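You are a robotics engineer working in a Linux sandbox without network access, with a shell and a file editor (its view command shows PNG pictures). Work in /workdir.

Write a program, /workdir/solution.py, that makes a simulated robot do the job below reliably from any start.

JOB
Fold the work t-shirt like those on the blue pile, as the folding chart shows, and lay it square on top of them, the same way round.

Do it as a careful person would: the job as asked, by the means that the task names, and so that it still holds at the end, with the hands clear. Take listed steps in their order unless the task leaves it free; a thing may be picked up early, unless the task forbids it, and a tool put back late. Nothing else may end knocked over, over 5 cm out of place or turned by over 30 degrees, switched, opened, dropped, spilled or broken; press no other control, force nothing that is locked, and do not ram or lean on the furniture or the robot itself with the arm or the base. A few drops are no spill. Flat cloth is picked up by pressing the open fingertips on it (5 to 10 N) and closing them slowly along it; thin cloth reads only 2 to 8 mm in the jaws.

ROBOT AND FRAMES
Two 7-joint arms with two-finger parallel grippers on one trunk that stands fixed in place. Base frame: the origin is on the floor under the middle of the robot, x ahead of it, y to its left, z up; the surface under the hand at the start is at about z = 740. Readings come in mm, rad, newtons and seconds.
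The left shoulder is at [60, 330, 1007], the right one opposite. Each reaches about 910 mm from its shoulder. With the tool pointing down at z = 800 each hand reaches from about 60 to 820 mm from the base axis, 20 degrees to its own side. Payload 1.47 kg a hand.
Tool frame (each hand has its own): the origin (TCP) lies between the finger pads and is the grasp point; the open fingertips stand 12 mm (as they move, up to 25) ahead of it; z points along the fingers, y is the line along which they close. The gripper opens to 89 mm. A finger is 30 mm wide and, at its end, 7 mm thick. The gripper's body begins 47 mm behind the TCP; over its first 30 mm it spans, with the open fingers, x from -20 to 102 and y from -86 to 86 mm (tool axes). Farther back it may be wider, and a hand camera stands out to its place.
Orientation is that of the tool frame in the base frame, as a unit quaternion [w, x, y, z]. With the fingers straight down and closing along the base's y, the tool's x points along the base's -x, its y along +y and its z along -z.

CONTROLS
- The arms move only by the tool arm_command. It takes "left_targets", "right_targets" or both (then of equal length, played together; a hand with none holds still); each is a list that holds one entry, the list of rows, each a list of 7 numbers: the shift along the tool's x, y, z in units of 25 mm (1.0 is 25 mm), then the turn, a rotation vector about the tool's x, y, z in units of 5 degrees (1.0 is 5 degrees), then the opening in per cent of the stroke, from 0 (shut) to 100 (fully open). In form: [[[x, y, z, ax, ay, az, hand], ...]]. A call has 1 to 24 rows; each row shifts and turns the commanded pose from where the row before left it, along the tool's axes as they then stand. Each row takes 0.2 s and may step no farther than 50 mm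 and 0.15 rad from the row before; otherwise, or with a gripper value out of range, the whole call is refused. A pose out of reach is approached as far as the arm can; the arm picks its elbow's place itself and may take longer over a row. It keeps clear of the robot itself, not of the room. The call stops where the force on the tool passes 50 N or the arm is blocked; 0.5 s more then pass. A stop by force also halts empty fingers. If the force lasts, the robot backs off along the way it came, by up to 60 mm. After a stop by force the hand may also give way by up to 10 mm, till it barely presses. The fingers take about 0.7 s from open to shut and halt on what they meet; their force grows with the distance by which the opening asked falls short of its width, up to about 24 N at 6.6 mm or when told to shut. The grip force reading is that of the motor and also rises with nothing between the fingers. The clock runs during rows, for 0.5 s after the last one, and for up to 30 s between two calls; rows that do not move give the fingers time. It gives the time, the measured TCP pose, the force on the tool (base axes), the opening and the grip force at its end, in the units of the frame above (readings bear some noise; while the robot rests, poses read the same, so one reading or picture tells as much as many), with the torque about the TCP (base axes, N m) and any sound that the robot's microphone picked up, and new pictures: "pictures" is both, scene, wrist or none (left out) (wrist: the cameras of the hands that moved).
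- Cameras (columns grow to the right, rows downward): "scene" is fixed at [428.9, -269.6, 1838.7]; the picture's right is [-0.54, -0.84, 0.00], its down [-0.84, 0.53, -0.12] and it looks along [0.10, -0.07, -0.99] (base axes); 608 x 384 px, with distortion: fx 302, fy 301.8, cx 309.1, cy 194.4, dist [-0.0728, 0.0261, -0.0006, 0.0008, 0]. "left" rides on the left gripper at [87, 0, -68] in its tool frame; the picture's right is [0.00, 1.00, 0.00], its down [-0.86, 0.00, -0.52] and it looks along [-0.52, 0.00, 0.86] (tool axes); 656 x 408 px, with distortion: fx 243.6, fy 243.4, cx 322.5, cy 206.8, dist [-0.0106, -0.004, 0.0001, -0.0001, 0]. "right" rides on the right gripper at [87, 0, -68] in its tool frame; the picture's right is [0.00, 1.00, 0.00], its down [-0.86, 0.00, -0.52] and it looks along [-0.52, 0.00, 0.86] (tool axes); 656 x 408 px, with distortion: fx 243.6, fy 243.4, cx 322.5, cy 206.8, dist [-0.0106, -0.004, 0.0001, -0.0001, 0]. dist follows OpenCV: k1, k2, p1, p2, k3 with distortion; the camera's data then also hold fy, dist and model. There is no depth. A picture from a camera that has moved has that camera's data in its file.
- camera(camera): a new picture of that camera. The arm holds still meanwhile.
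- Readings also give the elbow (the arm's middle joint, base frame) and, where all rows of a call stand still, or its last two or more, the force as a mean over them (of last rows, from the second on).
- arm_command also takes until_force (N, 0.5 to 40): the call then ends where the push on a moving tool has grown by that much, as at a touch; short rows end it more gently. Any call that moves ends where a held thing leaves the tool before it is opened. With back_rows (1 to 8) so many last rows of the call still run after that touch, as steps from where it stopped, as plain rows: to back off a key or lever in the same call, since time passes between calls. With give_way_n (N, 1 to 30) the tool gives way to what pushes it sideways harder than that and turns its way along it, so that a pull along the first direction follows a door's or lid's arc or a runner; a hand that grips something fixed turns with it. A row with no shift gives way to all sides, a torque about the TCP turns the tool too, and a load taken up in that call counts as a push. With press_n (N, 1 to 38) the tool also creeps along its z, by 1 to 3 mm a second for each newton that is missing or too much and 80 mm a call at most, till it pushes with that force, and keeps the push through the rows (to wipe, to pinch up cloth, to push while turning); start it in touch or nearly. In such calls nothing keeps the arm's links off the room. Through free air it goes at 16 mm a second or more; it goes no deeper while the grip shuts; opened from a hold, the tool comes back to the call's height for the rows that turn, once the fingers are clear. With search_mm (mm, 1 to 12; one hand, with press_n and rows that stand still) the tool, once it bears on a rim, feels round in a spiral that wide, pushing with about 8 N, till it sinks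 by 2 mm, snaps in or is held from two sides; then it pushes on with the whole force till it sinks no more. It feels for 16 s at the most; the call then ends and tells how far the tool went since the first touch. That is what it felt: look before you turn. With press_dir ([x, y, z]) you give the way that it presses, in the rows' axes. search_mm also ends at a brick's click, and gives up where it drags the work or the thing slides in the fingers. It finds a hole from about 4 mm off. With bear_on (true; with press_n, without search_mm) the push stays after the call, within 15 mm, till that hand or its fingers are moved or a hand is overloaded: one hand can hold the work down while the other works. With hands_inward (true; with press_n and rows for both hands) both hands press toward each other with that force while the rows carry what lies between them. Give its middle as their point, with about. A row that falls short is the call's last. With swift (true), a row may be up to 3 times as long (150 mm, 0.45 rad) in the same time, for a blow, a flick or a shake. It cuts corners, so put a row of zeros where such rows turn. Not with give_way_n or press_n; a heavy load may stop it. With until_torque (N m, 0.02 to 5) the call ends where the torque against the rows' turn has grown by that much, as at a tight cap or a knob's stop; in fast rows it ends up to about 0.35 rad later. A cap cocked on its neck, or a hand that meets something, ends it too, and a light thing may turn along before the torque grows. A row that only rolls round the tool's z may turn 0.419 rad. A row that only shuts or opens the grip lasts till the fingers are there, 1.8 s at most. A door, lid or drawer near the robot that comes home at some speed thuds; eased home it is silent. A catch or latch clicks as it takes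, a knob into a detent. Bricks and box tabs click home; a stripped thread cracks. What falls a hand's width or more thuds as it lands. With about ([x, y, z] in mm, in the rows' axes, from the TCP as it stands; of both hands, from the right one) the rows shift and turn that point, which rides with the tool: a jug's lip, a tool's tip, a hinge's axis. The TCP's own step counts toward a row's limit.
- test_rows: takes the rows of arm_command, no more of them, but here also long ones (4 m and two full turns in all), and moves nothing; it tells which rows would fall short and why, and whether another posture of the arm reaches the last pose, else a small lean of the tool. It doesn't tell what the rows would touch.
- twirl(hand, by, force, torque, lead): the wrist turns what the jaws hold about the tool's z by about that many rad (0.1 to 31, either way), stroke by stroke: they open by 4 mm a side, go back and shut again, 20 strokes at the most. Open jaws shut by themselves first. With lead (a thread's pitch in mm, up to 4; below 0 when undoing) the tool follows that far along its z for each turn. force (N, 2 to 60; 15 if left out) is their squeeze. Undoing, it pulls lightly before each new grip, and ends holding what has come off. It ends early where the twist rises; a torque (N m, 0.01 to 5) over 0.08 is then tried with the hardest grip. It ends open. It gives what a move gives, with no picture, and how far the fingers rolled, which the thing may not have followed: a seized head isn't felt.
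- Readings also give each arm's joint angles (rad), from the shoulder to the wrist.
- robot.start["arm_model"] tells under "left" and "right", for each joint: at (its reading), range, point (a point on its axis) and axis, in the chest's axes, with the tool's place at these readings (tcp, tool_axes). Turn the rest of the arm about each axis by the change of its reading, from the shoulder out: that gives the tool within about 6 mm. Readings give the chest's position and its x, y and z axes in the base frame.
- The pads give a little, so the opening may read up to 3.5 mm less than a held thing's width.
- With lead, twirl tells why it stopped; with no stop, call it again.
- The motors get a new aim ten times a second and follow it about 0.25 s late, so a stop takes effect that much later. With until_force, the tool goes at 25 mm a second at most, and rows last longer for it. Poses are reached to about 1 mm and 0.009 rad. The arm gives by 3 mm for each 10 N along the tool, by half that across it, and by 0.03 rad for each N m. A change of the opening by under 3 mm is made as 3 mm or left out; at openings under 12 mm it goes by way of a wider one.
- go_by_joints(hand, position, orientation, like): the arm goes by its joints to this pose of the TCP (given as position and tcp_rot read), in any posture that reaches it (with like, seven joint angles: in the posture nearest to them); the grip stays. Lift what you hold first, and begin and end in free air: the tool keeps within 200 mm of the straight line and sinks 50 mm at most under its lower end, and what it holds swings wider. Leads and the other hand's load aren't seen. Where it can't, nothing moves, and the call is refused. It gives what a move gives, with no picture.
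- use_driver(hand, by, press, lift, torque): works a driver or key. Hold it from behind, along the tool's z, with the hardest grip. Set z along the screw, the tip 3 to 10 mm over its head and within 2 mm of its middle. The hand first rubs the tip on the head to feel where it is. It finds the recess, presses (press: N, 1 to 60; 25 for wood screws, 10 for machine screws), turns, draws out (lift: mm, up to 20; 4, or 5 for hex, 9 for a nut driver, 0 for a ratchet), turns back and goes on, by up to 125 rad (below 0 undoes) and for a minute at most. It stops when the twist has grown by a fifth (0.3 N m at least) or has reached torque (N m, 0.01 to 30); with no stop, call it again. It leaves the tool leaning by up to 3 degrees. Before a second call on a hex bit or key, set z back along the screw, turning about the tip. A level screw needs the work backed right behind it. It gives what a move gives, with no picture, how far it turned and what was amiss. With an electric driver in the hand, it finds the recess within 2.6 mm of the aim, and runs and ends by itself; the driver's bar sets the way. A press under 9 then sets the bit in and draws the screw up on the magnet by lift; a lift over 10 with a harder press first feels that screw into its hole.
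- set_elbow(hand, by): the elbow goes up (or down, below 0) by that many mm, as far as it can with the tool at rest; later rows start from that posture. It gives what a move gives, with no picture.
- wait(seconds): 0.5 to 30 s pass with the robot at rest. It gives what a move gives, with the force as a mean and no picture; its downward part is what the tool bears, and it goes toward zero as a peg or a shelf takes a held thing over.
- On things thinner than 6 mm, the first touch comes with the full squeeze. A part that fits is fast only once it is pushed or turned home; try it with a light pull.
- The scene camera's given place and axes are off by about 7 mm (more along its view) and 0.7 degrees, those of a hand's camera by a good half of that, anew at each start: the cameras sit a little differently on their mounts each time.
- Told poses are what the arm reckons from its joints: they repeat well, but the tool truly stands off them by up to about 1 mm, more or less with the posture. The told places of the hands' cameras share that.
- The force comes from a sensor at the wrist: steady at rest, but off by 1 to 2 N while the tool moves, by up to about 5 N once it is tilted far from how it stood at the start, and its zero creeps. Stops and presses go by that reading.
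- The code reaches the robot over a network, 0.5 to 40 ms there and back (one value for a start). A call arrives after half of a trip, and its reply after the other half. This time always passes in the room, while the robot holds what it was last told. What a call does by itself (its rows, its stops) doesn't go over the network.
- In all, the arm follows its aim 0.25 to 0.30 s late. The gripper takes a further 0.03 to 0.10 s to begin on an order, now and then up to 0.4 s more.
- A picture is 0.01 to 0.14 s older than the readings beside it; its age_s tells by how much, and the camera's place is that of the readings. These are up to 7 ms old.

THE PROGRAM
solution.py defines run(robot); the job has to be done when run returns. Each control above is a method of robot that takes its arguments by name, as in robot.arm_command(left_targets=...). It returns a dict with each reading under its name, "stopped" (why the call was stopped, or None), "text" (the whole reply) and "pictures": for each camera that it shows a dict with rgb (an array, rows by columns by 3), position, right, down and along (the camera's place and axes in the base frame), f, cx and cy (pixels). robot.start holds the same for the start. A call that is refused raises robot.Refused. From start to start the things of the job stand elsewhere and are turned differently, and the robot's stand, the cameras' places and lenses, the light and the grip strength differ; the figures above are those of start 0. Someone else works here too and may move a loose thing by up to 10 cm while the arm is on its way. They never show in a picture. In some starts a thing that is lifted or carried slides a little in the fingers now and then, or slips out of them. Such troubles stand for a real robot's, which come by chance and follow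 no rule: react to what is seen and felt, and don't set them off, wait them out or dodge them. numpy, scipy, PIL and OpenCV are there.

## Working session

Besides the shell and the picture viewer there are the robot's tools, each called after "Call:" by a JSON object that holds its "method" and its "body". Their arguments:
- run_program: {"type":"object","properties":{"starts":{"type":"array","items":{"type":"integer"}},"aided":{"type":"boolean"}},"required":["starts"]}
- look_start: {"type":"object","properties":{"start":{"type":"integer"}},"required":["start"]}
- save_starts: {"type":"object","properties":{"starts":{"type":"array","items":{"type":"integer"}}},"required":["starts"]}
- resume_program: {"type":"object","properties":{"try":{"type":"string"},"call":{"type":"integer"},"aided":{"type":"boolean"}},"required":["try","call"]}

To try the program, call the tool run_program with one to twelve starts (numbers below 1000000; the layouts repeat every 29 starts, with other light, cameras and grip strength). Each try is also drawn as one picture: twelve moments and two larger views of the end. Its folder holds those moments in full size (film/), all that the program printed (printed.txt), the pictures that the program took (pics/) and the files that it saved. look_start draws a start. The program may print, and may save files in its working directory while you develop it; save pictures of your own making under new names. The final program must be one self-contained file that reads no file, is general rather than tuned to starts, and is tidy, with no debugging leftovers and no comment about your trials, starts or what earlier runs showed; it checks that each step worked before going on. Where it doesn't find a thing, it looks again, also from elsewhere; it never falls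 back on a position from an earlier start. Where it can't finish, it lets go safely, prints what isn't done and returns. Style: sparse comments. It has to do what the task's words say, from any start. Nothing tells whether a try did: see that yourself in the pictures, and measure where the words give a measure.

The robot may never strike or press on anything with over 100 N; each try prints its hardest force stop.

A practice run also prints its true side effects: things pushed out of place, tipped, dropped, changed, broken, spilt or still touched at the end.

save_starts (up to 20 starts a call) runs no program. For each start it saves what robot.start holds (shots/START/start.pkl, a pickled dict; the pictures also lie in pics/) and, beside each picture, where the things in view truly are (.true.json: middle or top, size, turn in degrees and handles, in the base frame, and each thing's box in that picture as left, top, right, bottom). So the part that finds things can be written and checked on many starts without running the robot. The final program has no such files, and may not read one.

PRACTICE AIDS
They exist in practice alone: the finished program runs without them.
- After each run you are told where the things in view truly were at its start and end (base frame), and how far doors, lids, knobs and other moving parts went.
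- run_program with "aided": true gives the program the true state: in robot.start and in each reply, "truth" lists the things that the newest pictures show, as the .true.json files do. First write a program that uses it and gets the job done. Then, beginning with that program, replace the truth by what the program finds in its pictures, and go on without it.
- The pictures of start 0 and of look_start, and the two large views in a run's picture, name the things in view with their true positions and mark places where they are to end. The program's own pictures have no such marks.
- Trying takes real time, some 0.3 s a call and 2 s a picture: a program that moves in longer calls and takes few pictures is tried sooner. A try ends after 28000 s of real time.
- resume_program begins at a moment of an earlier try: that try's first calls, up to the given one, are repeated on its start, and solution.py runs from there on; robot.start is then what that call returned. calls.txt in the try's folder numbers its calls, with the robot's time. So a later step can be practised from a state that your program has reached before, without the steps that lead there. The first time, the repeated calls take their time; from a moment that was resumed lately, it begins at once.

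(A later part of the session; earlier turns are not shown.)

```bash
cd /workdir/dev && cat p2_eyes.py p3_find.py
```

```text
# ---------------------------------------------------------------- cameras

CAMERA_PLACE = np.array([86.5, 0.0, -68.4])
CAMERA_AXES = np.array([[0, 1, 0], [-0.8561, 0, -0.5168], [-0.5168, 0, 0.8561]])
CELL = 2.0
ORIGIN = np.array([100.0, -1000.0])
GRID = ORIGIN + CELL * np.stack(np.mgrid[:476, :876], -1).astype(np.float32)


def pixels(picture, points):
    """Pixel places of points given in a camera's axes."""
    depth = np.maximum(points[..., 2:], 1.0)
    xy = np.clip(points[..., :2] / depth, -2.0, 2.0)
    r2 = (xy * xy).sum(-1, keepdims=True)
    k1, k2 = picture["dist"][:2]
    return xy * (1 + k1 * r2 + k2 * r2 * r2) * [picture["f"], picture["fy"]] + [picture["cx"], picture["cy"]]


def probe(image, uv):
    return ndimage.map_coordinates(image, [uv[..., 1], uv[..., 0]], order=1, mode="nearest")


def in_camera(points, mount):
    """Tool-frame points in the axes of a hand camera that is off its mount by (shift, turn)."""
    return (points - CAMERA_PLACE - mount[:3]) @ CAMERA_AXES.T @ Rotation.from_rotvec(mount[3:]).as_matrix()


def find_mount(picture):
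    """How a hand camera sits on its mount, from the outline of the open fingers in its picture."""
    edges = [((12, 45.1, 11.9), (-12, 45.1, 11.9), 10), ((-15.6, 45.1, 8), (-15.6, 45.1, -15), 10),
             ((14.2, 48.1, 11.9), (14.2, 51.1, 11.9), 5), ((15, 52.2, 9), (15, 52.2, -2), 7)]
    points = np.concatenate([np.linspace(a, b, n) * [1, s, 1] for s in (1, -1) for a, b, n in edges])
    ways = np.concatenate([np.tile(np.subtract(b, a) * [1, s, 1], (n, 1)) for s in (1, -1) for a, b, n in edges])

    def seen(p, mount=np.zeros(6)):
        return pixels(picture, in_camera(p, mount))

    normal = (seen(points + 0.01 * ways) - seen(points))[:, ::-1] * [1, -1]
    inside = seen(np.sign(points) * [0, 46, 0] + [5, 0, 0])
    normal *= (np.sign(((seen(points) - inside) * normal).sum(1)) / length(normal))[:, None]
    light = picture["rgb"].max(2).astype(np.float32)
    soft, sharp = cv2.GaussianBlur(np.log(light + 8), (0, 0), 1.5), cv2.GaussianBlur(light, (0, 0), 0.7)
    shifts = np.mgrid[-14:14.1:1.4, -14:14.1:1.4, -14:14.1:1.4].reshape(3, -1).T
    uv = seen(points - shifts[:, None])
    contrast = np.clip(probe(soft, uv + 2.5 * normal) - probe(soft, uv - 2.5 * normal), -0.3, 0.6).mean(1)
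    if contrast.max() < 0.4:
        return None
    mount, span = np.r_[shifts[contrast.argmax()], 0, 0, 0], np.arange(-4, 4.01, 0.25)
    for _ in range(2):
        line = seen(points, mount)[:, None] + span[:, None] * normal[:, None]
        rise = probe(sharp, line + normal[:, None]) - probe(sharp, line - normal[:, None])
        weight = np.clip(rise - 0.6 * rise.max(1, keepdims=True), 0, None)[..., None] + 1e-9
        edge = (weight * line).sum(1) / weight.sum(1)
        mount = least_squares(lambda m: np.r_[((seen(points, m) - edge) * normal).sum(1), m[:3] / 8, m[3:] / 0.005],
                              mount, loss="soft_l1", f_scale=0.5).x
    return mount


class View:
    """One picture of a hand camera, with the camera's place corrected for its mount."""

    def __init__(self, picture, mount, gap=OPEN):
        self.picture = picture
        told = np.array([picture["right"], picture["down"], picture["along"]])
        self.place = picture["position"] + mount[:3] @ CAMERA_AXES.T @ told
        self.axes = Rotation.from_rotvec(mount[3:]).as_matrix().T @ told
        self.rgb = picture["rgb"].astype(np.float32)
        self.clear = np.full(self.rgb.shape[:2], 255, np.uint8)
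        for s in (1, -1):
            tip = tip_length(gap) + 2.5
            finger = np.array([(x, s * (gap / 2 + y), z) for x in (-19, 19) for y, z in ((-2, tip), (12, tip), (-2, -40), (40, -40))])
            cv2.fillConvexPoly(self.clear, cv2.convexHull(pixels(picture, in_camera(finger, mount)).astype(np.int32)), 0)
        self.clear[335:] = 0
        self.clear = cv2.erode(self.clear, np.ones((5, 5), np.uint8), borderValue=0)

    def project(self, xy, z):
        points = np.concatenate([xy, np.broadcast_to(z, xy.shape[:-1])[..., None]], -1)
        return pixels(self.picture, (points - self.place) @ self.axes.T)


def cells(xy):
    return (np.asarray(xy) - ORIGIN)[..., ::-1] / CELL


class Plan:
    """A top view of the plane at height z, each place taken from the picture that sees it most squarely."""

    def __init__(self, views, z=TABLE + 4):
        self.views = views
        self.rgb = np.zeros(GRID.shape[:2] + (3,), np.float32)
        self.cloth = np.zeros(GRID.shape[:2], bool)
        best = np.zeros(GRID.shape[:2])
        for view in views:
            uv = view.project(GRID, z).astype(np.float32)
            rgb = cv2.remap(view.rgb, uv, None, cv2.INTER_LINEAR)
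            clear = cv2.remap(view.clear, uv, None, cv2.INTER_NEAREST) > 0
            worth = clear / np.hypot(length(GRID - view.place[:2]), 0.5 * (view.place[2] - z))
            take = worth > best
            self.rgb[take], self.cloth[take], best[take] = rgb[take], is_blue(rgb, clear)[take], worth[take]
        self.seen = best > 0
        self.cloth = ndimage.binary_opening(self.cloth, iterations=1)


def is_blue(rgb, valid):
    red, green, blue = np.moveaxis(cv2.GaussianBlur(rgb, (0, 0), 0.6), -1, 0)
    tint = (blue - red) / (red + green + blue + 20)
    cloth, table = valid & (tint > 0.08) & (blue > 1.12 * green), valid & (tint < -0.01)
    if cloth.sum() < 200 or table.sum() < 200:
        return cloth
    limit = 0.6 * np.median(tint[table]) + 0.4 * np.median(tint[cloth])
    return valid & (tint > max(limit, 0.03)) & (blue > 1.04 * green)


# ---------------------------------------------------------------- finding things

# The flat shirt: across from its middle, and down from the collar's points.
TOP_LINE = np.array([(0, 20), (45, 15), (79, 0), (200, 83), (356, 208)], float)
LAID_LINE = np.array([(0, 22), (45, 16), (78, 0), (110, 20), (140, 32), (200, 54)], float)
HALF_BODY = 236.0
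BODY_LENGTH = 675.0
PILE_SIZE = np.array([372.0, 286.0])
PILE_TOP = TABLE + 59


class Frame:
    """Garment coordinates: a runs to the left when looking toward the collar, b toward the hem."""

    def __init__(self, origin, angle):
        self.origin, self.angle = np.array(origin, float), angle
        self.up, self.left = unit(angle), unit(angle + 90)

    def at(self, a, b):
        return self.origin + np.multiply.outer(a, self.left) - np.multiply.outer(b, self.up)

    def of(self, xy):
        return np.stack([(xy - self.origin) @ self.left, (self.origin - xy) @ self.up], -1)


def blobs(plan, least=300e2):
    """Cloth regions of at least that area, largest first."""
    labels, count = ndimage.label(plan.cloth)
    masks = [ndimage.binary_fill_holes(labels == k) for k in 1 + np.flatnonzero(
        np.bincount(labels.ravel(), minlength=count + 1)[1:] * CELL ** 2 > least)]
    return sorted(masks, key=np.sum, reverse=True)


def depth_map(mask):
    """Distance into a region from its outline; negative outside."""
    inside, outside = (cv2.distanceTransform(m.astype(np.uint8), cv2.DIST_L2, 5) for m in (mask, ~mask))
    return CELL * np.where(mask, inside - 0.5, 0.5 - outside)


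def outline_along(depth, start, way, span=70.0):
    """Where the region ends, going from start along a unit direction; None if not within span."""
    steps = np.arange(-span, span, 0.5)
    inside = probe(depth, cells(start + steps[:, None] * way)) > 0
    ends = steps[:-1][inside[:-1] & ~inside[1:]]
    return start + way * ends[np.abs(ends).argmin()] if len(ends) else None


def table_edges(plan):
    """The x of the table's near edge and the y of its left edge."""
    red = np.where(plan.seen & ~plan.cloth, np.log(plan.rgb[..., 0] + 10), np.nan)
    xs, ys = GRID[2:-2, 0, 0], GRID[0, 2:-2, 1]
    ahead = np.nan_to_num(red[4:] - red[:-4])[:, (GRID[0, :, 1] > -600) & (GRID[0, :, 1] < 400)].clip(0, 0.4).mean(1)
    aside = np.nan_to_num(red[:, :-4] - red[:, 4:])[(GRID[:, 0, 0] > 350) & (GRID[:, 0, 0] < 850)].clip(0, 0.4).mean(0)
    return xs[(xs < 420) & (ahead > 0.2)].max(initial=xs[0]) - CELL, ys[(ys > 350) & (aside > 0.2)].min(initial=ys[-1]) + CELL


def top_line(reach, line=TOP_LINE):
    """Points and outward normals along the shirt's top outline, out to a = +-reach."""
    a = np.arange(-reach, reach + 1.0, 10.0)
    b = np.interp(np.abs(a), *line.T)
    normal = np.c_[np.gradient(b, a), -np.ones_like(a)]
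    return np.c_[a, b], normal / length(normal)[:, None]


def find_shoulders(mask):
    """The frame that puts collar, shoulders and sleeve tops on the region's outline, and the share that fits."""
    depth = depth_map(mask)
    points, normal = top_line(330)

    def fit(frame, width):
        off = [probe(depth, cells(frame.at(*(points + s * normal).T))) + s for s in (-12, 12)]
        return np.exp(-0.5 * (off[0] ** 2 + off[1] ** 2) / width ** 2).mean()

    rim = GRID[::3, ::3][np.abs(depth[::3, ::3]) < 3]
    options = []
    for angle in range(0, 360, 4):
        frame = Frame((0, 0), angle)
        origins = rim - frame.at(*TOP_LINE[2])
        off = [probe(depth, cells(origins[:, None] + frame.at(*(points + s * normal)[::2].T))) + s for s in (-12, 12)]
        score = np.exp(-0.5 * (off[0] ** 2 + off[1] ** 2) / 12 ** 2).mean(1)
        options.append((score.max(), *origins[score.argmax()], angle))
    fits = [minimize(lambda v: -fit(Frame(v[:2], v[2]), 7.0), v[1:], method="Nelder-Mead",
                     options={"initial_simplex": v[1:] + np.r_[np.zeros((1, 3)), np.diag([5, 5, 2])], "xatol": 0.1, "fatol": 1e-3})
            for v in np.array(sorted(options, reverse=True)[:8])]
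    best = min(fits, key=lambda f: f.fun)
    return Frame(best.x[:2], wrap(best.x[2])), -best.fun


def fit_outline(depth, guess, points, normal, width=8.0):
    """The frame near the guess that puts the points on a region's outline, and the share that fits."""
    def fit(v, width):
        frame = Frame(v[:2], v[2])
        off = [probe(depth, cells(frame.at(*(points + s * normal).T))) + s for s in (-6, 6)]
        return -np.exp(-0.25 * (off[0] ** 2 + off[1] ** 2) / width ** 2).mean()

    v = np.r_[guess.origin, guess.angle]
    for w in (3 * width, width):
        best = minimize(fit, v, args=(w,), method="Nelder-Mead",
                        options={"initial_simplex": v + np.r_[np.zeros((1, 3)), np.diag([6, 6, 1.5])], "xatol": 0.05, "fatol": 1e-4})
        v = best.x
    return Frame(v[:2], v[2]), -best.fun


def side(a, first, last):
    """Points and outward normals along one side of a garment."""
    b = np.arange(first, last + 1.0, 20.0)
    return np.c_[0 * b + a, b], np.c_[0 * b + np.sign(a), 0 * b]


def joined(*parts):
    return [np.concatenate(p) for p in zip(*parts)]


def across(b, reach, sign):
    """Points and outward normals along a line across a garment."""
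    a = np.arange(-reach, reach + 1.0, 20.0)
    return np.c_[a, 0 * a + b], np.c_[0 * a, 0 * a + sign]
```

```bash
cd /workdir/dev && cat p4_hands.py dbg.py x1.py tail.py
```

```text
# ---------------------------------------------------------------- handling cloth

class Pinch:
    """A pinch at an edge: the inner finger pins the cloth, the outer one slides up to it along the table.

    Far from the shoulder the jaws are skewed so that the tool can lean for reach with both fingers down.
    """

    def __init__(self, hand, edge, inward, camera, gap=45.0, deep=35.0, rise=2.0, scoop=3.0):
        self.hand, self.spot, self.rise, self.scoop, self.level = hand, edge + deep * inward, rise, scoop, TABLE - 2.5
        skew, tilt = np.mgrid[-60:61:5, -32:33:2].reshape(2, -1)
        ways, asides = unit(heading(inward) + skew), tilt[:, None] * unit(heading(inward) + skew + 90)
        gaps = np.minimum(gap / np.cos(np.radians(skew)), max(gap, 70.0))
        first = [pose(self.spot - w * g / 2, TABLE, 0, g, a + w * math.degrees(rise / g)) for w, g, a in zip(ways, gaps, asides)]
        last = [pose(self.spot, TABLE, 0, 0, a + w * scoop) for w, a in zip(ways, asides)]
        lacking = np.maximum(reach(hand, first)[1], 0) + np.maximum(reach(hand, last)[1], 0)
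        best = (np.hypot(skew / 2.5, tilt) + 20 * lacking).argmin()
        self.inward, self.aside, self.gap, self.skew = ways[best], asides[best], gaps[best], skew[best]
        self.yaw = jaw_yaw(hand, heading(inward), camera) + self.skew

    def pose(self, share=1.0, wiggle=0.0):
        gap = share * self.gap
        lean = min(math.atan(self.rise / (gap + 7)), max(math.atan(self.rise / (self.gap + 7)), math.radians(self.scoop)))
        return standing(self.hand, pose(self.spot - self.inward * gap / 2, 0, self.yaw + wiggle, gap,
                                        math.degrees(max(lean, -0.1)) * self.inward + self.aside), self.level)

    def balance(self, push, torque, force):
        """Corrects height and lean from what the wrist feels; tells whether both fingers bore well."""
        inner = 0.5 + (torque[0] * self.inward[1] - torque[1] * self.inward[0]) / max(push, 2.0) / (self.gap + 7)
        change = 0.0 if push < 2 else 1.4 if inner > 0.8 else -0.9 if inner < 0.1 else 0.0
        log("     %s push %.1f inner %.2f rise %.1f level %.1f aside %.0f" % (self.hand[0], push, inner, self.rise, self.level - TABLE, length(self.aside)))
        self.rise += change
        self.level = max(self.level + np.clip(0.3 * (push - force), -2.5, 6.0) - 0.5 * max(change, 0), TABLE - 6)
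        return not change and abs(push - force) < 4


class Worker:
    def __init__(self, robot):
        self.arms = Arms(robot)
        self.mounts = dict.fromkeys(HANDS)
        self.views()

    def views(self):
        pictures = self.arms.reply["pictures"]
        for h in HANDS:
            if h in pictures and self.mounts[h] is None and self.arms.gap(h) > OPEN - 1:
                self.mounts[h] = find_mount(pictures[h])
        return [View(pictures[h], np.zeros(6) if self.mounts[h] is None else self.mounts[h], self.arms.gap(h))
                for h in HANDS if h in pictures]

    def look(self, left, right):
        """Pictures from both hands, high over two places."""
        at = self.arms.at
        goals = {"left": pose(left, 1190, 270, OPEN, (0, 14)), "right": pose(right, 1190, -90, OPEN, (0, 14))}
        self.arms.move({h: changed(at[h], z=max(at[h][2], 880)) for h in HANDS}, goals, {"rows": 2}, pictures="wrist")
        return self.views()

    def pinch(self, *pinches, force=7.5):
        """Press the open fingertips on the cloth and close them along it; gives the hands that hold cloth."""
        arms = self.arms
        arms.move({p.hand: changed(p.pose(), z=TABLE + 80) for p in pinches},
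                  {p.hand: changed(p.pose(), z=TABLE + 40) for p in pinches} | {"rows": 2})
        free = {p.hand: (arms.force(p.hand)[2], arms.torque(p.hand)) for p in pinches}
        arms.move({p.hand: changed(p.pose(), z=p.pose()[2] + 8) for p in pinches},
                  {p.hand: p.pose() for p in pinches} | {"rows": 2})
        for _ in range(4):
            settled = [p.balance(arms.force(p.hand)[2] - free[p.hand][0], arms.torque(p.hand) - free[p.hand][1], force)
                       for p in pinches]
            if all(settled):
                break
            arms.move({p.hand: p.pose() for p in pinches} | {"rows": 2})
        arms.move(*[{p.hand: p.pose(share, 1.5 * (k % 2)) for p in pinches}
                    for k, share in enumerate([1, 0.8, 0.6, 0.4, 0.2, 0, 0, 0])])
        note(arms, "shut")
        return [p.hand for p in pinches if arms.gap(p.hand) > 0.7]

    def swing(self, goals, heights, step=25.0, **options):
        """Carry what the hands hold over to the goals in an arc."""
        starts = {h: self.arms.at[h] for h in goals}
        legs = []
        for turn in np.linspace(0, math.pi, 7)[1:]:
            share = (1 - math.cos(turn)) / 2
            legs.append({h: p + share * (goals[h] - p) + [0, 0, heights[h] * math.sin(turn), 0, 0, 0, 0] for h, p in starts.items()})
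        self.arms.move(*legs, step=step, **options)

    def release(self, ways, follow=30.0, gap=40.0):
        """Open the hands and draw them off along their ways, then up."""
        at = self.arms.at
        self.arms.move({h: changed(at[h], gap=gap) for h in ways} | {"rows": 2},
                       {h: changed(at[h], follow * w, z=at[h][2] + 5, gap=gap) for h, w in ways.items()} | {"step": 25},
                       {h: changed(at[h], (follow + 10) * w, z=at[h][2] + 90, gap=gap) for h, w in ways.items()})

import pickle, time
T0 = time.time()
def log(*a):
    with open("log.txt", "a") as f:
        print(*a, file=f)

def truth(r):
    t = r.get("truth") or []
    t = t["things"] if isinstance(t, dict) else t
    return next((x for x in t if x["name"] == "work t-shirt"), None)

CALLS = [0]
def note(A, tag):
    r = A.reply
    t = truth(r)
    log("%-8s t=%.0f real=%d" % (tag, r["time_s"], time.time() - T0), " | ".join("%s w=%.1f g=%.0f Fz=%.1f miss=%.1f" % (h[0], r[h + "_width"], r[h + "_grip_force"], A.force(h)[2], A.miss(h)) for h in HANDS),
          *([np.array(t["own_corners"], int).tolist(), np.array(t["neck"], int).tolist(), t["top_z"], t["lies_open"]] if t else []))

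_send = Arms.send
def send(self, path, pictures, options):
    done = _send(self, path, pictures, options)
    for line in self.reply["text"].split("\n"):
        if not line.startswith(("time_s", "left_", "right_", "chest", "truth", "left joints", "right joints")) and not (self.reply["stopped"] and "until_force" in options):
            log("  !", "t=%.1f" % self.reply["time_s"], line[:220])
    return done
Arms.send = send

STARTS = {0: [453.4, 91.3, 1034.2], 1: [476.3, 120.6, 981.5], 2: [440.2, 141.6, 1007.2], 3: [427.2, 178.3, 1044.0], 4: [491.4, 209.5, 994.7], 5: [545.8, 307.7, 983.3], 6: [426.1, 181.1, 1023.9], 7: [432.3, 165.4, 1009.5], 8: [372.7, 120.4, 1072.1], 9: [432.6, 164.5, 1039.1], 10: [429.5, 170.7, 1048.8], 11: [443.4, 132.8, 1057.5], 12: [498.5, 199.5, 987.5], 13: [445.6, 216.4, 1008.3], 14: [452.0, 100.6, 996.2], 15: [485.1, 222.0, 998.1], 16: [377.8, 103.1, 1073.3], 17: [447.0, 120.7, 1058.7], 18: [460.0, 48.1, 1008.1], 19: [376.8, 105.3, 1089.9], 20: [456.7, 75.9, 1039.7], 21: [385.3, 72.3, 1052.7], 22: [460.2, 50.6, 1011.3], 23: [445.9, 219.5, 1066.3], 24: [461.8, 28.9, 1012.8], 25: [448.4, 115.2, 985.1], 26: [427.1, 178.2, 1072.0], 27: [389.5, 39.8, 1090.8], 28: [521.0, 95.7, 1029.5]}


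def trial(A, h, legs):
    now, rows = A.sent[h], []
    for p in legs:
        (place,), turn = tool_poses(h, p); turn = turn[0]
        rows.append([*now[1].inv().apply(place - now[0]) / 25, *np.degrees((now[1].inv() * turn).as_rotvec()) / 5, 100 * p[4] / OPEN])
        now = place, turn
    return A.robot.test_rows(**{h + "_targets": [np.array(rows).tolist()]})["text"]
def start_no(robot):
    return {453: 0}.get(0) or min(STARTS.items(), key=lambda kv: length(np.array(kv[1]) - robot.start["left_position"]))[0]

def first_look(W):
    A = W.arms
    A.move({h: changed(A.at[h], z=1150) for h in HANDS})
    A.reposture("right", pose((480, -560), 1190, -90, OPEN, (0, 14)))
    A.reposture("left", pose((520, 420), 1190, 270, OPEN, (0, 14)))
    views = W.look((520, 420), (480, -560)) + W.look((560, 150), (560, -210))
    plan = Plan(views)
    W.near, W.left = table_edges(plan)
    return plan

def lay(W, plan, wide=235, twist=-10, splay=30, clear=40, drag=5):
    A = W.arms
    mask = blobs(plan)[0]
    F, score = find_shoulders(mask)
    depth = depth_map(mask)
    pinches = []
    b_edge = np.interp(wide, *TOP_LINE.T)
    for h, s in (("left", 1), ("right", -1)):
        out = unit(F.angle + s * 14)
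        edge = outline_along(depth, F.at(s * wide, b_edge), out)
        pinches.append(Pinch(h, edge, -out, F.angle + 90, deep=37))
    log("grips", F.origin.round(), round(F.angle), round(score, 2), [(p.spot.round(), round(p.yaw), p.skew) for p in pinches])
    A.move({p.hand: changed(p.pose(), z=950) for p in pinches})
    W.pinch(*pinches)
    l, r = pinches[0].spot, pinches[1].spot
    half, a0 = length(l - r) / 2, heading(l - r)
    skew = {p.hand: p.skew for p in pinches}
    def both(c, a, z, hf=half - 1, twist=0, splay=0):
        return {h: pose(np.array(c) + s * hf * unit(a), z, a + s * 180 - s * twist + skew[h], 0, s * splay * unit(a)) for h, s in (("left", 1), ("right", -1))}
    xc = 490 if W.near < 225 else 505
    drop = 672 - 54 - 0.55 * (wide - 200) - 20
    top = TABLE + drop + clear
    y0 = 330 - math.sqrt(825 ** 2 - (xc + half - 60) ** 2)
    y1 = y0 + drop + drag
    log("lay", xc, y0, y1, top, half)
    A.move(both((l + r) / 2, a0, 830, half - 4), both((520, 50), 90, 1130), both((500, 30), 60, top - 20), both((xc, -40), 30, top + 10, twist=twist),
           both((xc, y0 + 40), 0, top + 10, twist=twist), both((xc, y0), 0, top, twist=twist) | {"step": 15}, {"rows": 6})
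    note(A, "hang")
    A.move(both((xc, y0 + 45), 0, top - clear - 10, twist=twist), both((xc, y1 - 200), 0, 935, twist=twist, splay=splay), both((xc, y1), 0, 756, half, twist=twist, splay=splay), step=40)
    note(A, "laid")
    W.release({h: unit(90) for h in HANDS}, follow=20)
    return Frame((xc, y1 + 96), 90)


FOLD = 143.0
def survey(W, F):
    plan = Plan(W.look((F.at(0, 200)[0], min(F.at(0, 200)[1], 340)), F.at(0, 560)))
    note(W.arms, "look")
    mask = max(blobs(plan), key=lambda m: probe(m.astype(float), cells(F.at(0, np.arange(100, 350, 20)))).sum())
    return mask, depth_map(mask)

def fit(depth, F, tag, *parts):
    F, score = fit_outline(depth, F, *joined(*parts))
    log(tag, F.origin.round(), round(F.angle, 1), round(score, 2))
    return F

def open_yoke(W, F):
    A = W.arms
    for k in range(5):
        mask, depth = survey(W, F)
        F = fit(depth, F, "laid", side(-HALF_BODY, 340, 620), across(BODY_LENGTH, 120, 1), *[side(HALF_BODY, 340, 620)] * int(W.near < 260))
        lack = {a: F.of(outline_along(depth, F.at(a, 70), F.up, 110))[1] - np.interp(abs(a), *LAID_LINE.T) for a in (-105, 105)}
        log("lack", {a: round(v) for a, v in lack.items()})
        a = max(lack, key=lack.get)
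        if lack[a] < 15 or k == 4:
            return F, mask, depth
        top = np.interp(abs(a), *LAID_LINE.T)
        if lack[a] > 45:
            edge = top + 2 * lack[a] - 8
            W.pinch(Pinch("left", F.at(a, edge), -F.up, 0, gap=45, deep=12, rise=-2.0, scoop=0), force=6)
            W.swing({"left": changed(A.at["left"], F.at(a, top + 33) - A.at["left"][:2], z=TABLE + 8)}, {"left": 45})
            W.release({"left": F.up}, follow=35)
        else:
            at = lambda b, z: {"left": pose(F.at(a, b), z, 180, 0)}
            b = top + 2 * lack[a]
            A.move(at(b + 25, 800), at(b + 20, 749), at(top + 20, 748) | {"step": 25}, at(top - 10, 746) | {"step": 25}, at(top - 20, 800))

def fold_far(W, F, mask, depth, by):
    A = W.arms
    out = -F.left
    ab = F.of(GRID[mask]); ab = ab[ab[:, 1] < 380]
    tip = -ab[:, 0].min(); b = ab[-ab[:, 0] > tip - 20, 1].mean()
    edges = {"left": F.at(-tip, b), "right": outline_along(depth, F.at(-HALF_BODY, 610), out)}
    log("far", {h: F.of(e).round() for h, e in edges.items()})
    ps = [Pinch(h, e, -out, 90, deep=35) for h, e in edges.items()]
    W.pinch(*ps)
    A.move({h: changed(A.at[h], z=TABLE + 10) for h in HANDS}, {h: changed(A.at[h], (by + 6) * out, z=TABLE + 10) for h in HANDS}, step=20)
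    note(A, "drag")
    G = Frame(F.origin + by * out, F.angle)
    goals = {}
    for p, t in zip(ps, (2, -2)):
        a, b = F.of(p.spot)
        goals[p.hand] = pose(G.at(-(2 * (FOLD + 7) + a), b - t), TABLE + 12, p.yaw, 0)
    W.swing(goals, {h: 0.36 * length(g[:2] - A.at[h][:2]) for h, g in goals.items()})
    note(A, "over")
    W.release({h: -out for h in HANDS}, follow=35)
    return G

def fold_near(W, F, depth):
    A = W.arms
    out = F.left
    edge = outline_along(depth, F.at(HALF_BODY, 610), out)
    far = F.of(outline_along(depth, F.at(-FOLD, 610), -out))[0]
    log("near", F.of(edge).round(), round(far))
    ps = [Pinch("left", F.at(215, 105), -out, 90, gap=40, deep=35, rise=0), Pinch("right", edge, -out, 90)]
    W.pinch(*ps)
    goals = {}
    for p, t, line in zip(ps, (3, -3), (FOLD + 5, far + 2 * FOLD + 7)):
        a, b = F.of(p.spot)
        goals[p.hand] = pose(F.at(2 * line - a, b - t), TABLE + 12, p.yaw, 0)
    W.swing(goals, dict.fromkeys(HANDS, 35))
    W.release({h: -out for h in HANDS}, follow=35)

def flip_sleeve(W, F, mask, s):
    A = W.arms
    out = s * F.left
    ab = F.of(GRID[mask])
    ab = ab[(ab[:, 1] < 380) & (s * ab[:, 0] > FOLD + 15)]
    if len(ab) < 20:
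        return
    tip = (s * ab[:, 0]).max()
    b = ab[s * ab[:, 0] > tip - 30, 1].mean()
    log("sleeve", round(tip), round(b))
    p = Pinch("left", F.at(s * tip, b), -out, 90)
    W.pinch(p)
    a = tip - 35
    W.swing({"left": pose(F.at(s * (2 * 92 - a), b), TABLE + 15, p.yaw, 0)}, {"left": 0.6 * (a - 86)})
    W.release({"left": -out}, follow=35)

def fold_hem(W, F, depth):
    A = W.arms
    ps = []
    for h, s in (("left", -1), ("right", 1)):
        a = F.of(outline_along(depth, F.at(s * FOLD, 645), s * F.left))[0]
        edge = outline_along(depth, F.at(a - s * 28, BODY_LENGTH), -F.up)
        ps.append(Pinch(h, edge, F.up, 0, gap=62, deep=50, rise=5, scoop=10))
        log("hem", F.of(edge).round(), ps[-1].skew, ps[-1].aside.round())
    W.pinch(*ps)
    def at(G, b, z):
        return {p.hand: pose(G.at(F.of(p.spot)[0], b), z, p.yaw, 0) for p in ps}
    b0 = np.mean([F.of(p.spot)[1] for p in ps])
    A.move(at(F, b0, 800), at(F, b0 + 50, 1080), at(F, b0 - 150, 1000), {"rows": 2}, step=30, pictures="both")
    note(A, "up")
    plan = Plan(W.views())
    pts = F.of(GRID[plan.cloth]); top = np.percentile(pts[(np.abs(pts[:, 0]) < 100) & (pts[:, 1] > 0), 1], 0.1)
    G = fit(depth_map(plan.cloth), Frame(F.at(0, top), F.angle), "collar", top_line(130, LAID_LINE), side(FOLD, 70, 200), side(-FOLD, 70, 200))
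    G = Frame(G.origin, F.angle)
    A.move(at(G, 230, 940), at(G, 140, 855), at(G, 85, 765), step=30)
    note(A, "down")
    W.release({h: F.up for h in HANDS}, follow=35)
    return G

def main(robot):
    W = Worker(robot)
    F = lay(W, first_look(W))
    F, mask, depth = open_yoke(W, F)
    F = fit(depth, F, "flat", top_line(190, LAID_LINE), side(-HALF_BODY, 340, 620))
    F = fold_far(W, F, mask, depth, max(545, W.near + 265) - F.at(0, 340)[0])
    mask, depth = survey(W, F)
    F = fit(depth, F, "half", top_line(130, LAID_LINE), side(-FOLD, 70, 620))
    fold_near(W, F, depth)
    mask, depth = survey(W, F)
    flip_sleeve(W, F, mask, 1)
    mask, depth = survey(W, F)
    F = fit(depth, F, "strip", top_line(130, LAID_LINE), side(-FOLD, 70, 620), side(FOLD, 70, 620))
    G = fold_hem(W, F, depth)
    W.look(G.at(0, 100), G.at(0, 460))
    note(W.arms, "end")


def run(robot):
    try:
        main(robot)
    except Exception:
        import traceback
        log(traceback.format_exc()[-600:])
        print("FAILED")
```

Call:
{"method": "run_program", "body": {"starts": [0,22,7,3,10,4], "aided": true}}

```text
start 0: the program ran to its end; ended at 118 s after 46 calls; force stops 0; side effects: none; picture: runs/027_start0/film.png
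truly, at the start (base frame, mm): work t-shirt middle [579.0, -48.0, 751.0], its own corners (two of the hem, then the upper outer ends) [[728.0, -12.0, 766.0], [469.0, 47.0, 790.0], [733.0, -321.0, 741.0], [420.0, 236.0, 741.0]], the middle of its top edge [742.0, 61.0, 742.0], 47% lying open; folded work t-shirt middle [526.0, -617.0, 789.0], turned -86.0 degrees; folded work t-shirt middle [541.0, -610.0, 769.0], turned -85.0 degrees; folded work t-shirt middle [535.0, -609.0, 749.0], turned -88.0 degrees
truly, at the end (base frame, mm): work t-shirt middle [483.0, 476.0, 750.0], its own corners (two of the hem, then the upper outer ends) [[698.0, 311.0, 742.0], [393.0, 207.0, 748.0], [270.0, 539.0, 629.0], [721.0, 481.0, 750.0]], the middle of its top edge [469.0, 547.0, 748.0], 50% lying open
FAILED

start 22: the program ran to its end; ended at 147 s after 54 calls; force stops 0; side effects: none; picture: runs/027_start22/film.png
truly, at the start (base frame, mm): work t-shirt middle [447.0, -110.0, 751.0], its own corners (two of the hem, then the upper outer ends) [[600.0, -95.0, 766.0], [351.0, -1.0, 790.0], [562.0, -402.0, 741.0], [329.0, 193.0, 741.0]], the middle of its top edge [624.0, -25.0, 742.0], 47% lying open
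truly, at the end (base frame, mm): work t-shirt middle [543.0, 117.0, 752.0], its own corners (two of the hem, then the upper outer ends) [[650.0, 279.0, 769.0], [494.0, 277.0, 750.0], [588.0, 167.0, 757.0], [573.0, 158.0, 751.0]], the middle of its top edge [543.0, 278.0, 742.0], 28% lying open

start 7: the program ran to its end; ended at 79 s after 28 calls; force stops 0; side effects: none; picture: runs/027_start7/film.png
truly, at the start (base frame, mm): work t-shirt middle [440.0, 14.0, 751.0], its own corners (two of the hem, then the upper outer ends) [[594.0, 18.0, 766.0], [352.0, 128.0, 790.0], [537.0, -285.0, 741.0], [342.0, 323.0, 741.0]], the middle of its top edge [623.0, 87.0, 742.0], 47% lying open; folded work t-shirt middle [469.0, -556.0, 789.0], turned -85.0 degrees; folded work t-shirt middle [484.0, -548.0, 769.0], turned -84.0 degrees; folded work t-shirt middle [478.0, -546.0, 749.0], turned -87.0 degrees
truly, at the end (base frame, mm): work t-shirt middle [501.0, 370.0, 753.0], its own corners (two of the hem, then the upper outer ends) [[770.0, 156.0, 753.0], [346.0, 55.0, 754.0], [194.0, 390.0, 741.0], [770.0, 455.0, 762.0]], the middle of its top edge [481.0, 463.0, 758.0], 62% lying open
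FAILED

start 3: the program ran to its end; ended at 104 s after 38 calls; force stops 0; side effects: none; picture: runs/027_start3/film.png
truly, at the start (base frame, mm): work t-shirt middle [570.0, -8.0, 751.0], its own corners (two of the hem, then the upper outer ends) [[717.0, 35.0, 766.0], [455.0, 81.0, 790.0], [738.0, -273.0, 741.0], [397.0, 267.0, 741.0]], the middle of its top edge [728.0, 109.0, 742.0], 47% lying open
truly, at the end (base frame, mm): work t-shirt middle [518.0, 431.0, 755.0], its own corners (two of the hem, then the upper outer ends) [[555.0, 180.0, 744.0], [366.0, 261.0, 746.0], [274.0, 467.0, 728.0], [764.0, 409.0, 745.0]], the middle of its top edge [501.0, 526.0, 743.0], 46% lying open
FAILED

start 10: the program ran to its end; ended at 63 s after 21 calls; force stops 0; side effects: none; picture: runs/027_start10/film.png
truly, at the start (base frame, mm): work t-shirt middle [418.0, 57.0, 751.0], its own corners (two of the hem, then the upper outer ends) [[569.0, 84.0, 766.0], [313.0, 158.0, 790.0], [557.0, -224.0, 741.0], [275.0, 349.0, 741.0]], the middle of its top edge [587.0, 157.0, 742.0], 47% lying open; folded work t-shirt middle [414.0, -558.0, 789.0], turned -92.0 degrees; folded work t-shirt middle [431.0, -559.0, 769.0], turned -90.0 degrees; folding chart middle [761.0, -555.0, 875.0], turned -92.0 degrees; folded work t-shirt middle [425.0, -556.0, 749.0], turned -93.0 degrees
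truly, at the end (base frame, mm): work t-shirt middle [474.0, 277.0, 749.0], its own corners (two of the hem, then the upper outer ends) [[673.0, -57.0, 742.0], [242.0, -12.0, 742.0], [179.0, 379.0, 739.0], [760.0, 367.0, 741.0]], the middle of its top edge [485.0, 430.0, 755.0], 66% lying open
FAILED

start 4: the program ran to its end; ended at 102 s after 37 calls; force stops 0; side effects: none; picture: runs/027_start4/film.png
truly, at the start (base frame, mm): work t-shirt middle [469.0, 15.0, 751.0], its own corners (two of the hem, then the upper outer ends) [[619.0, 46.0, 766.0], [362.0, 113.0, 790.0], [615.0, -263.0, 741.0], [319.0, 303.0, 741.0]], the middle of its top edge [636.0, 118.0, 742.0], 47% lying open
truly, at the end (base frame, mm): work t-shirt middle [499.0, 406.0, 753.0], its own corners (two of the hem, then the upper outer ends) [[610.0, 122.0, 743.0], [314.0, 184.0, 753.0], [236.0, 449.0, 752.0], [788.0, 396.0, 749.0]], the middle of its top edge [487.0, 484.0, 749.0], 55% lying open
FAILED
```

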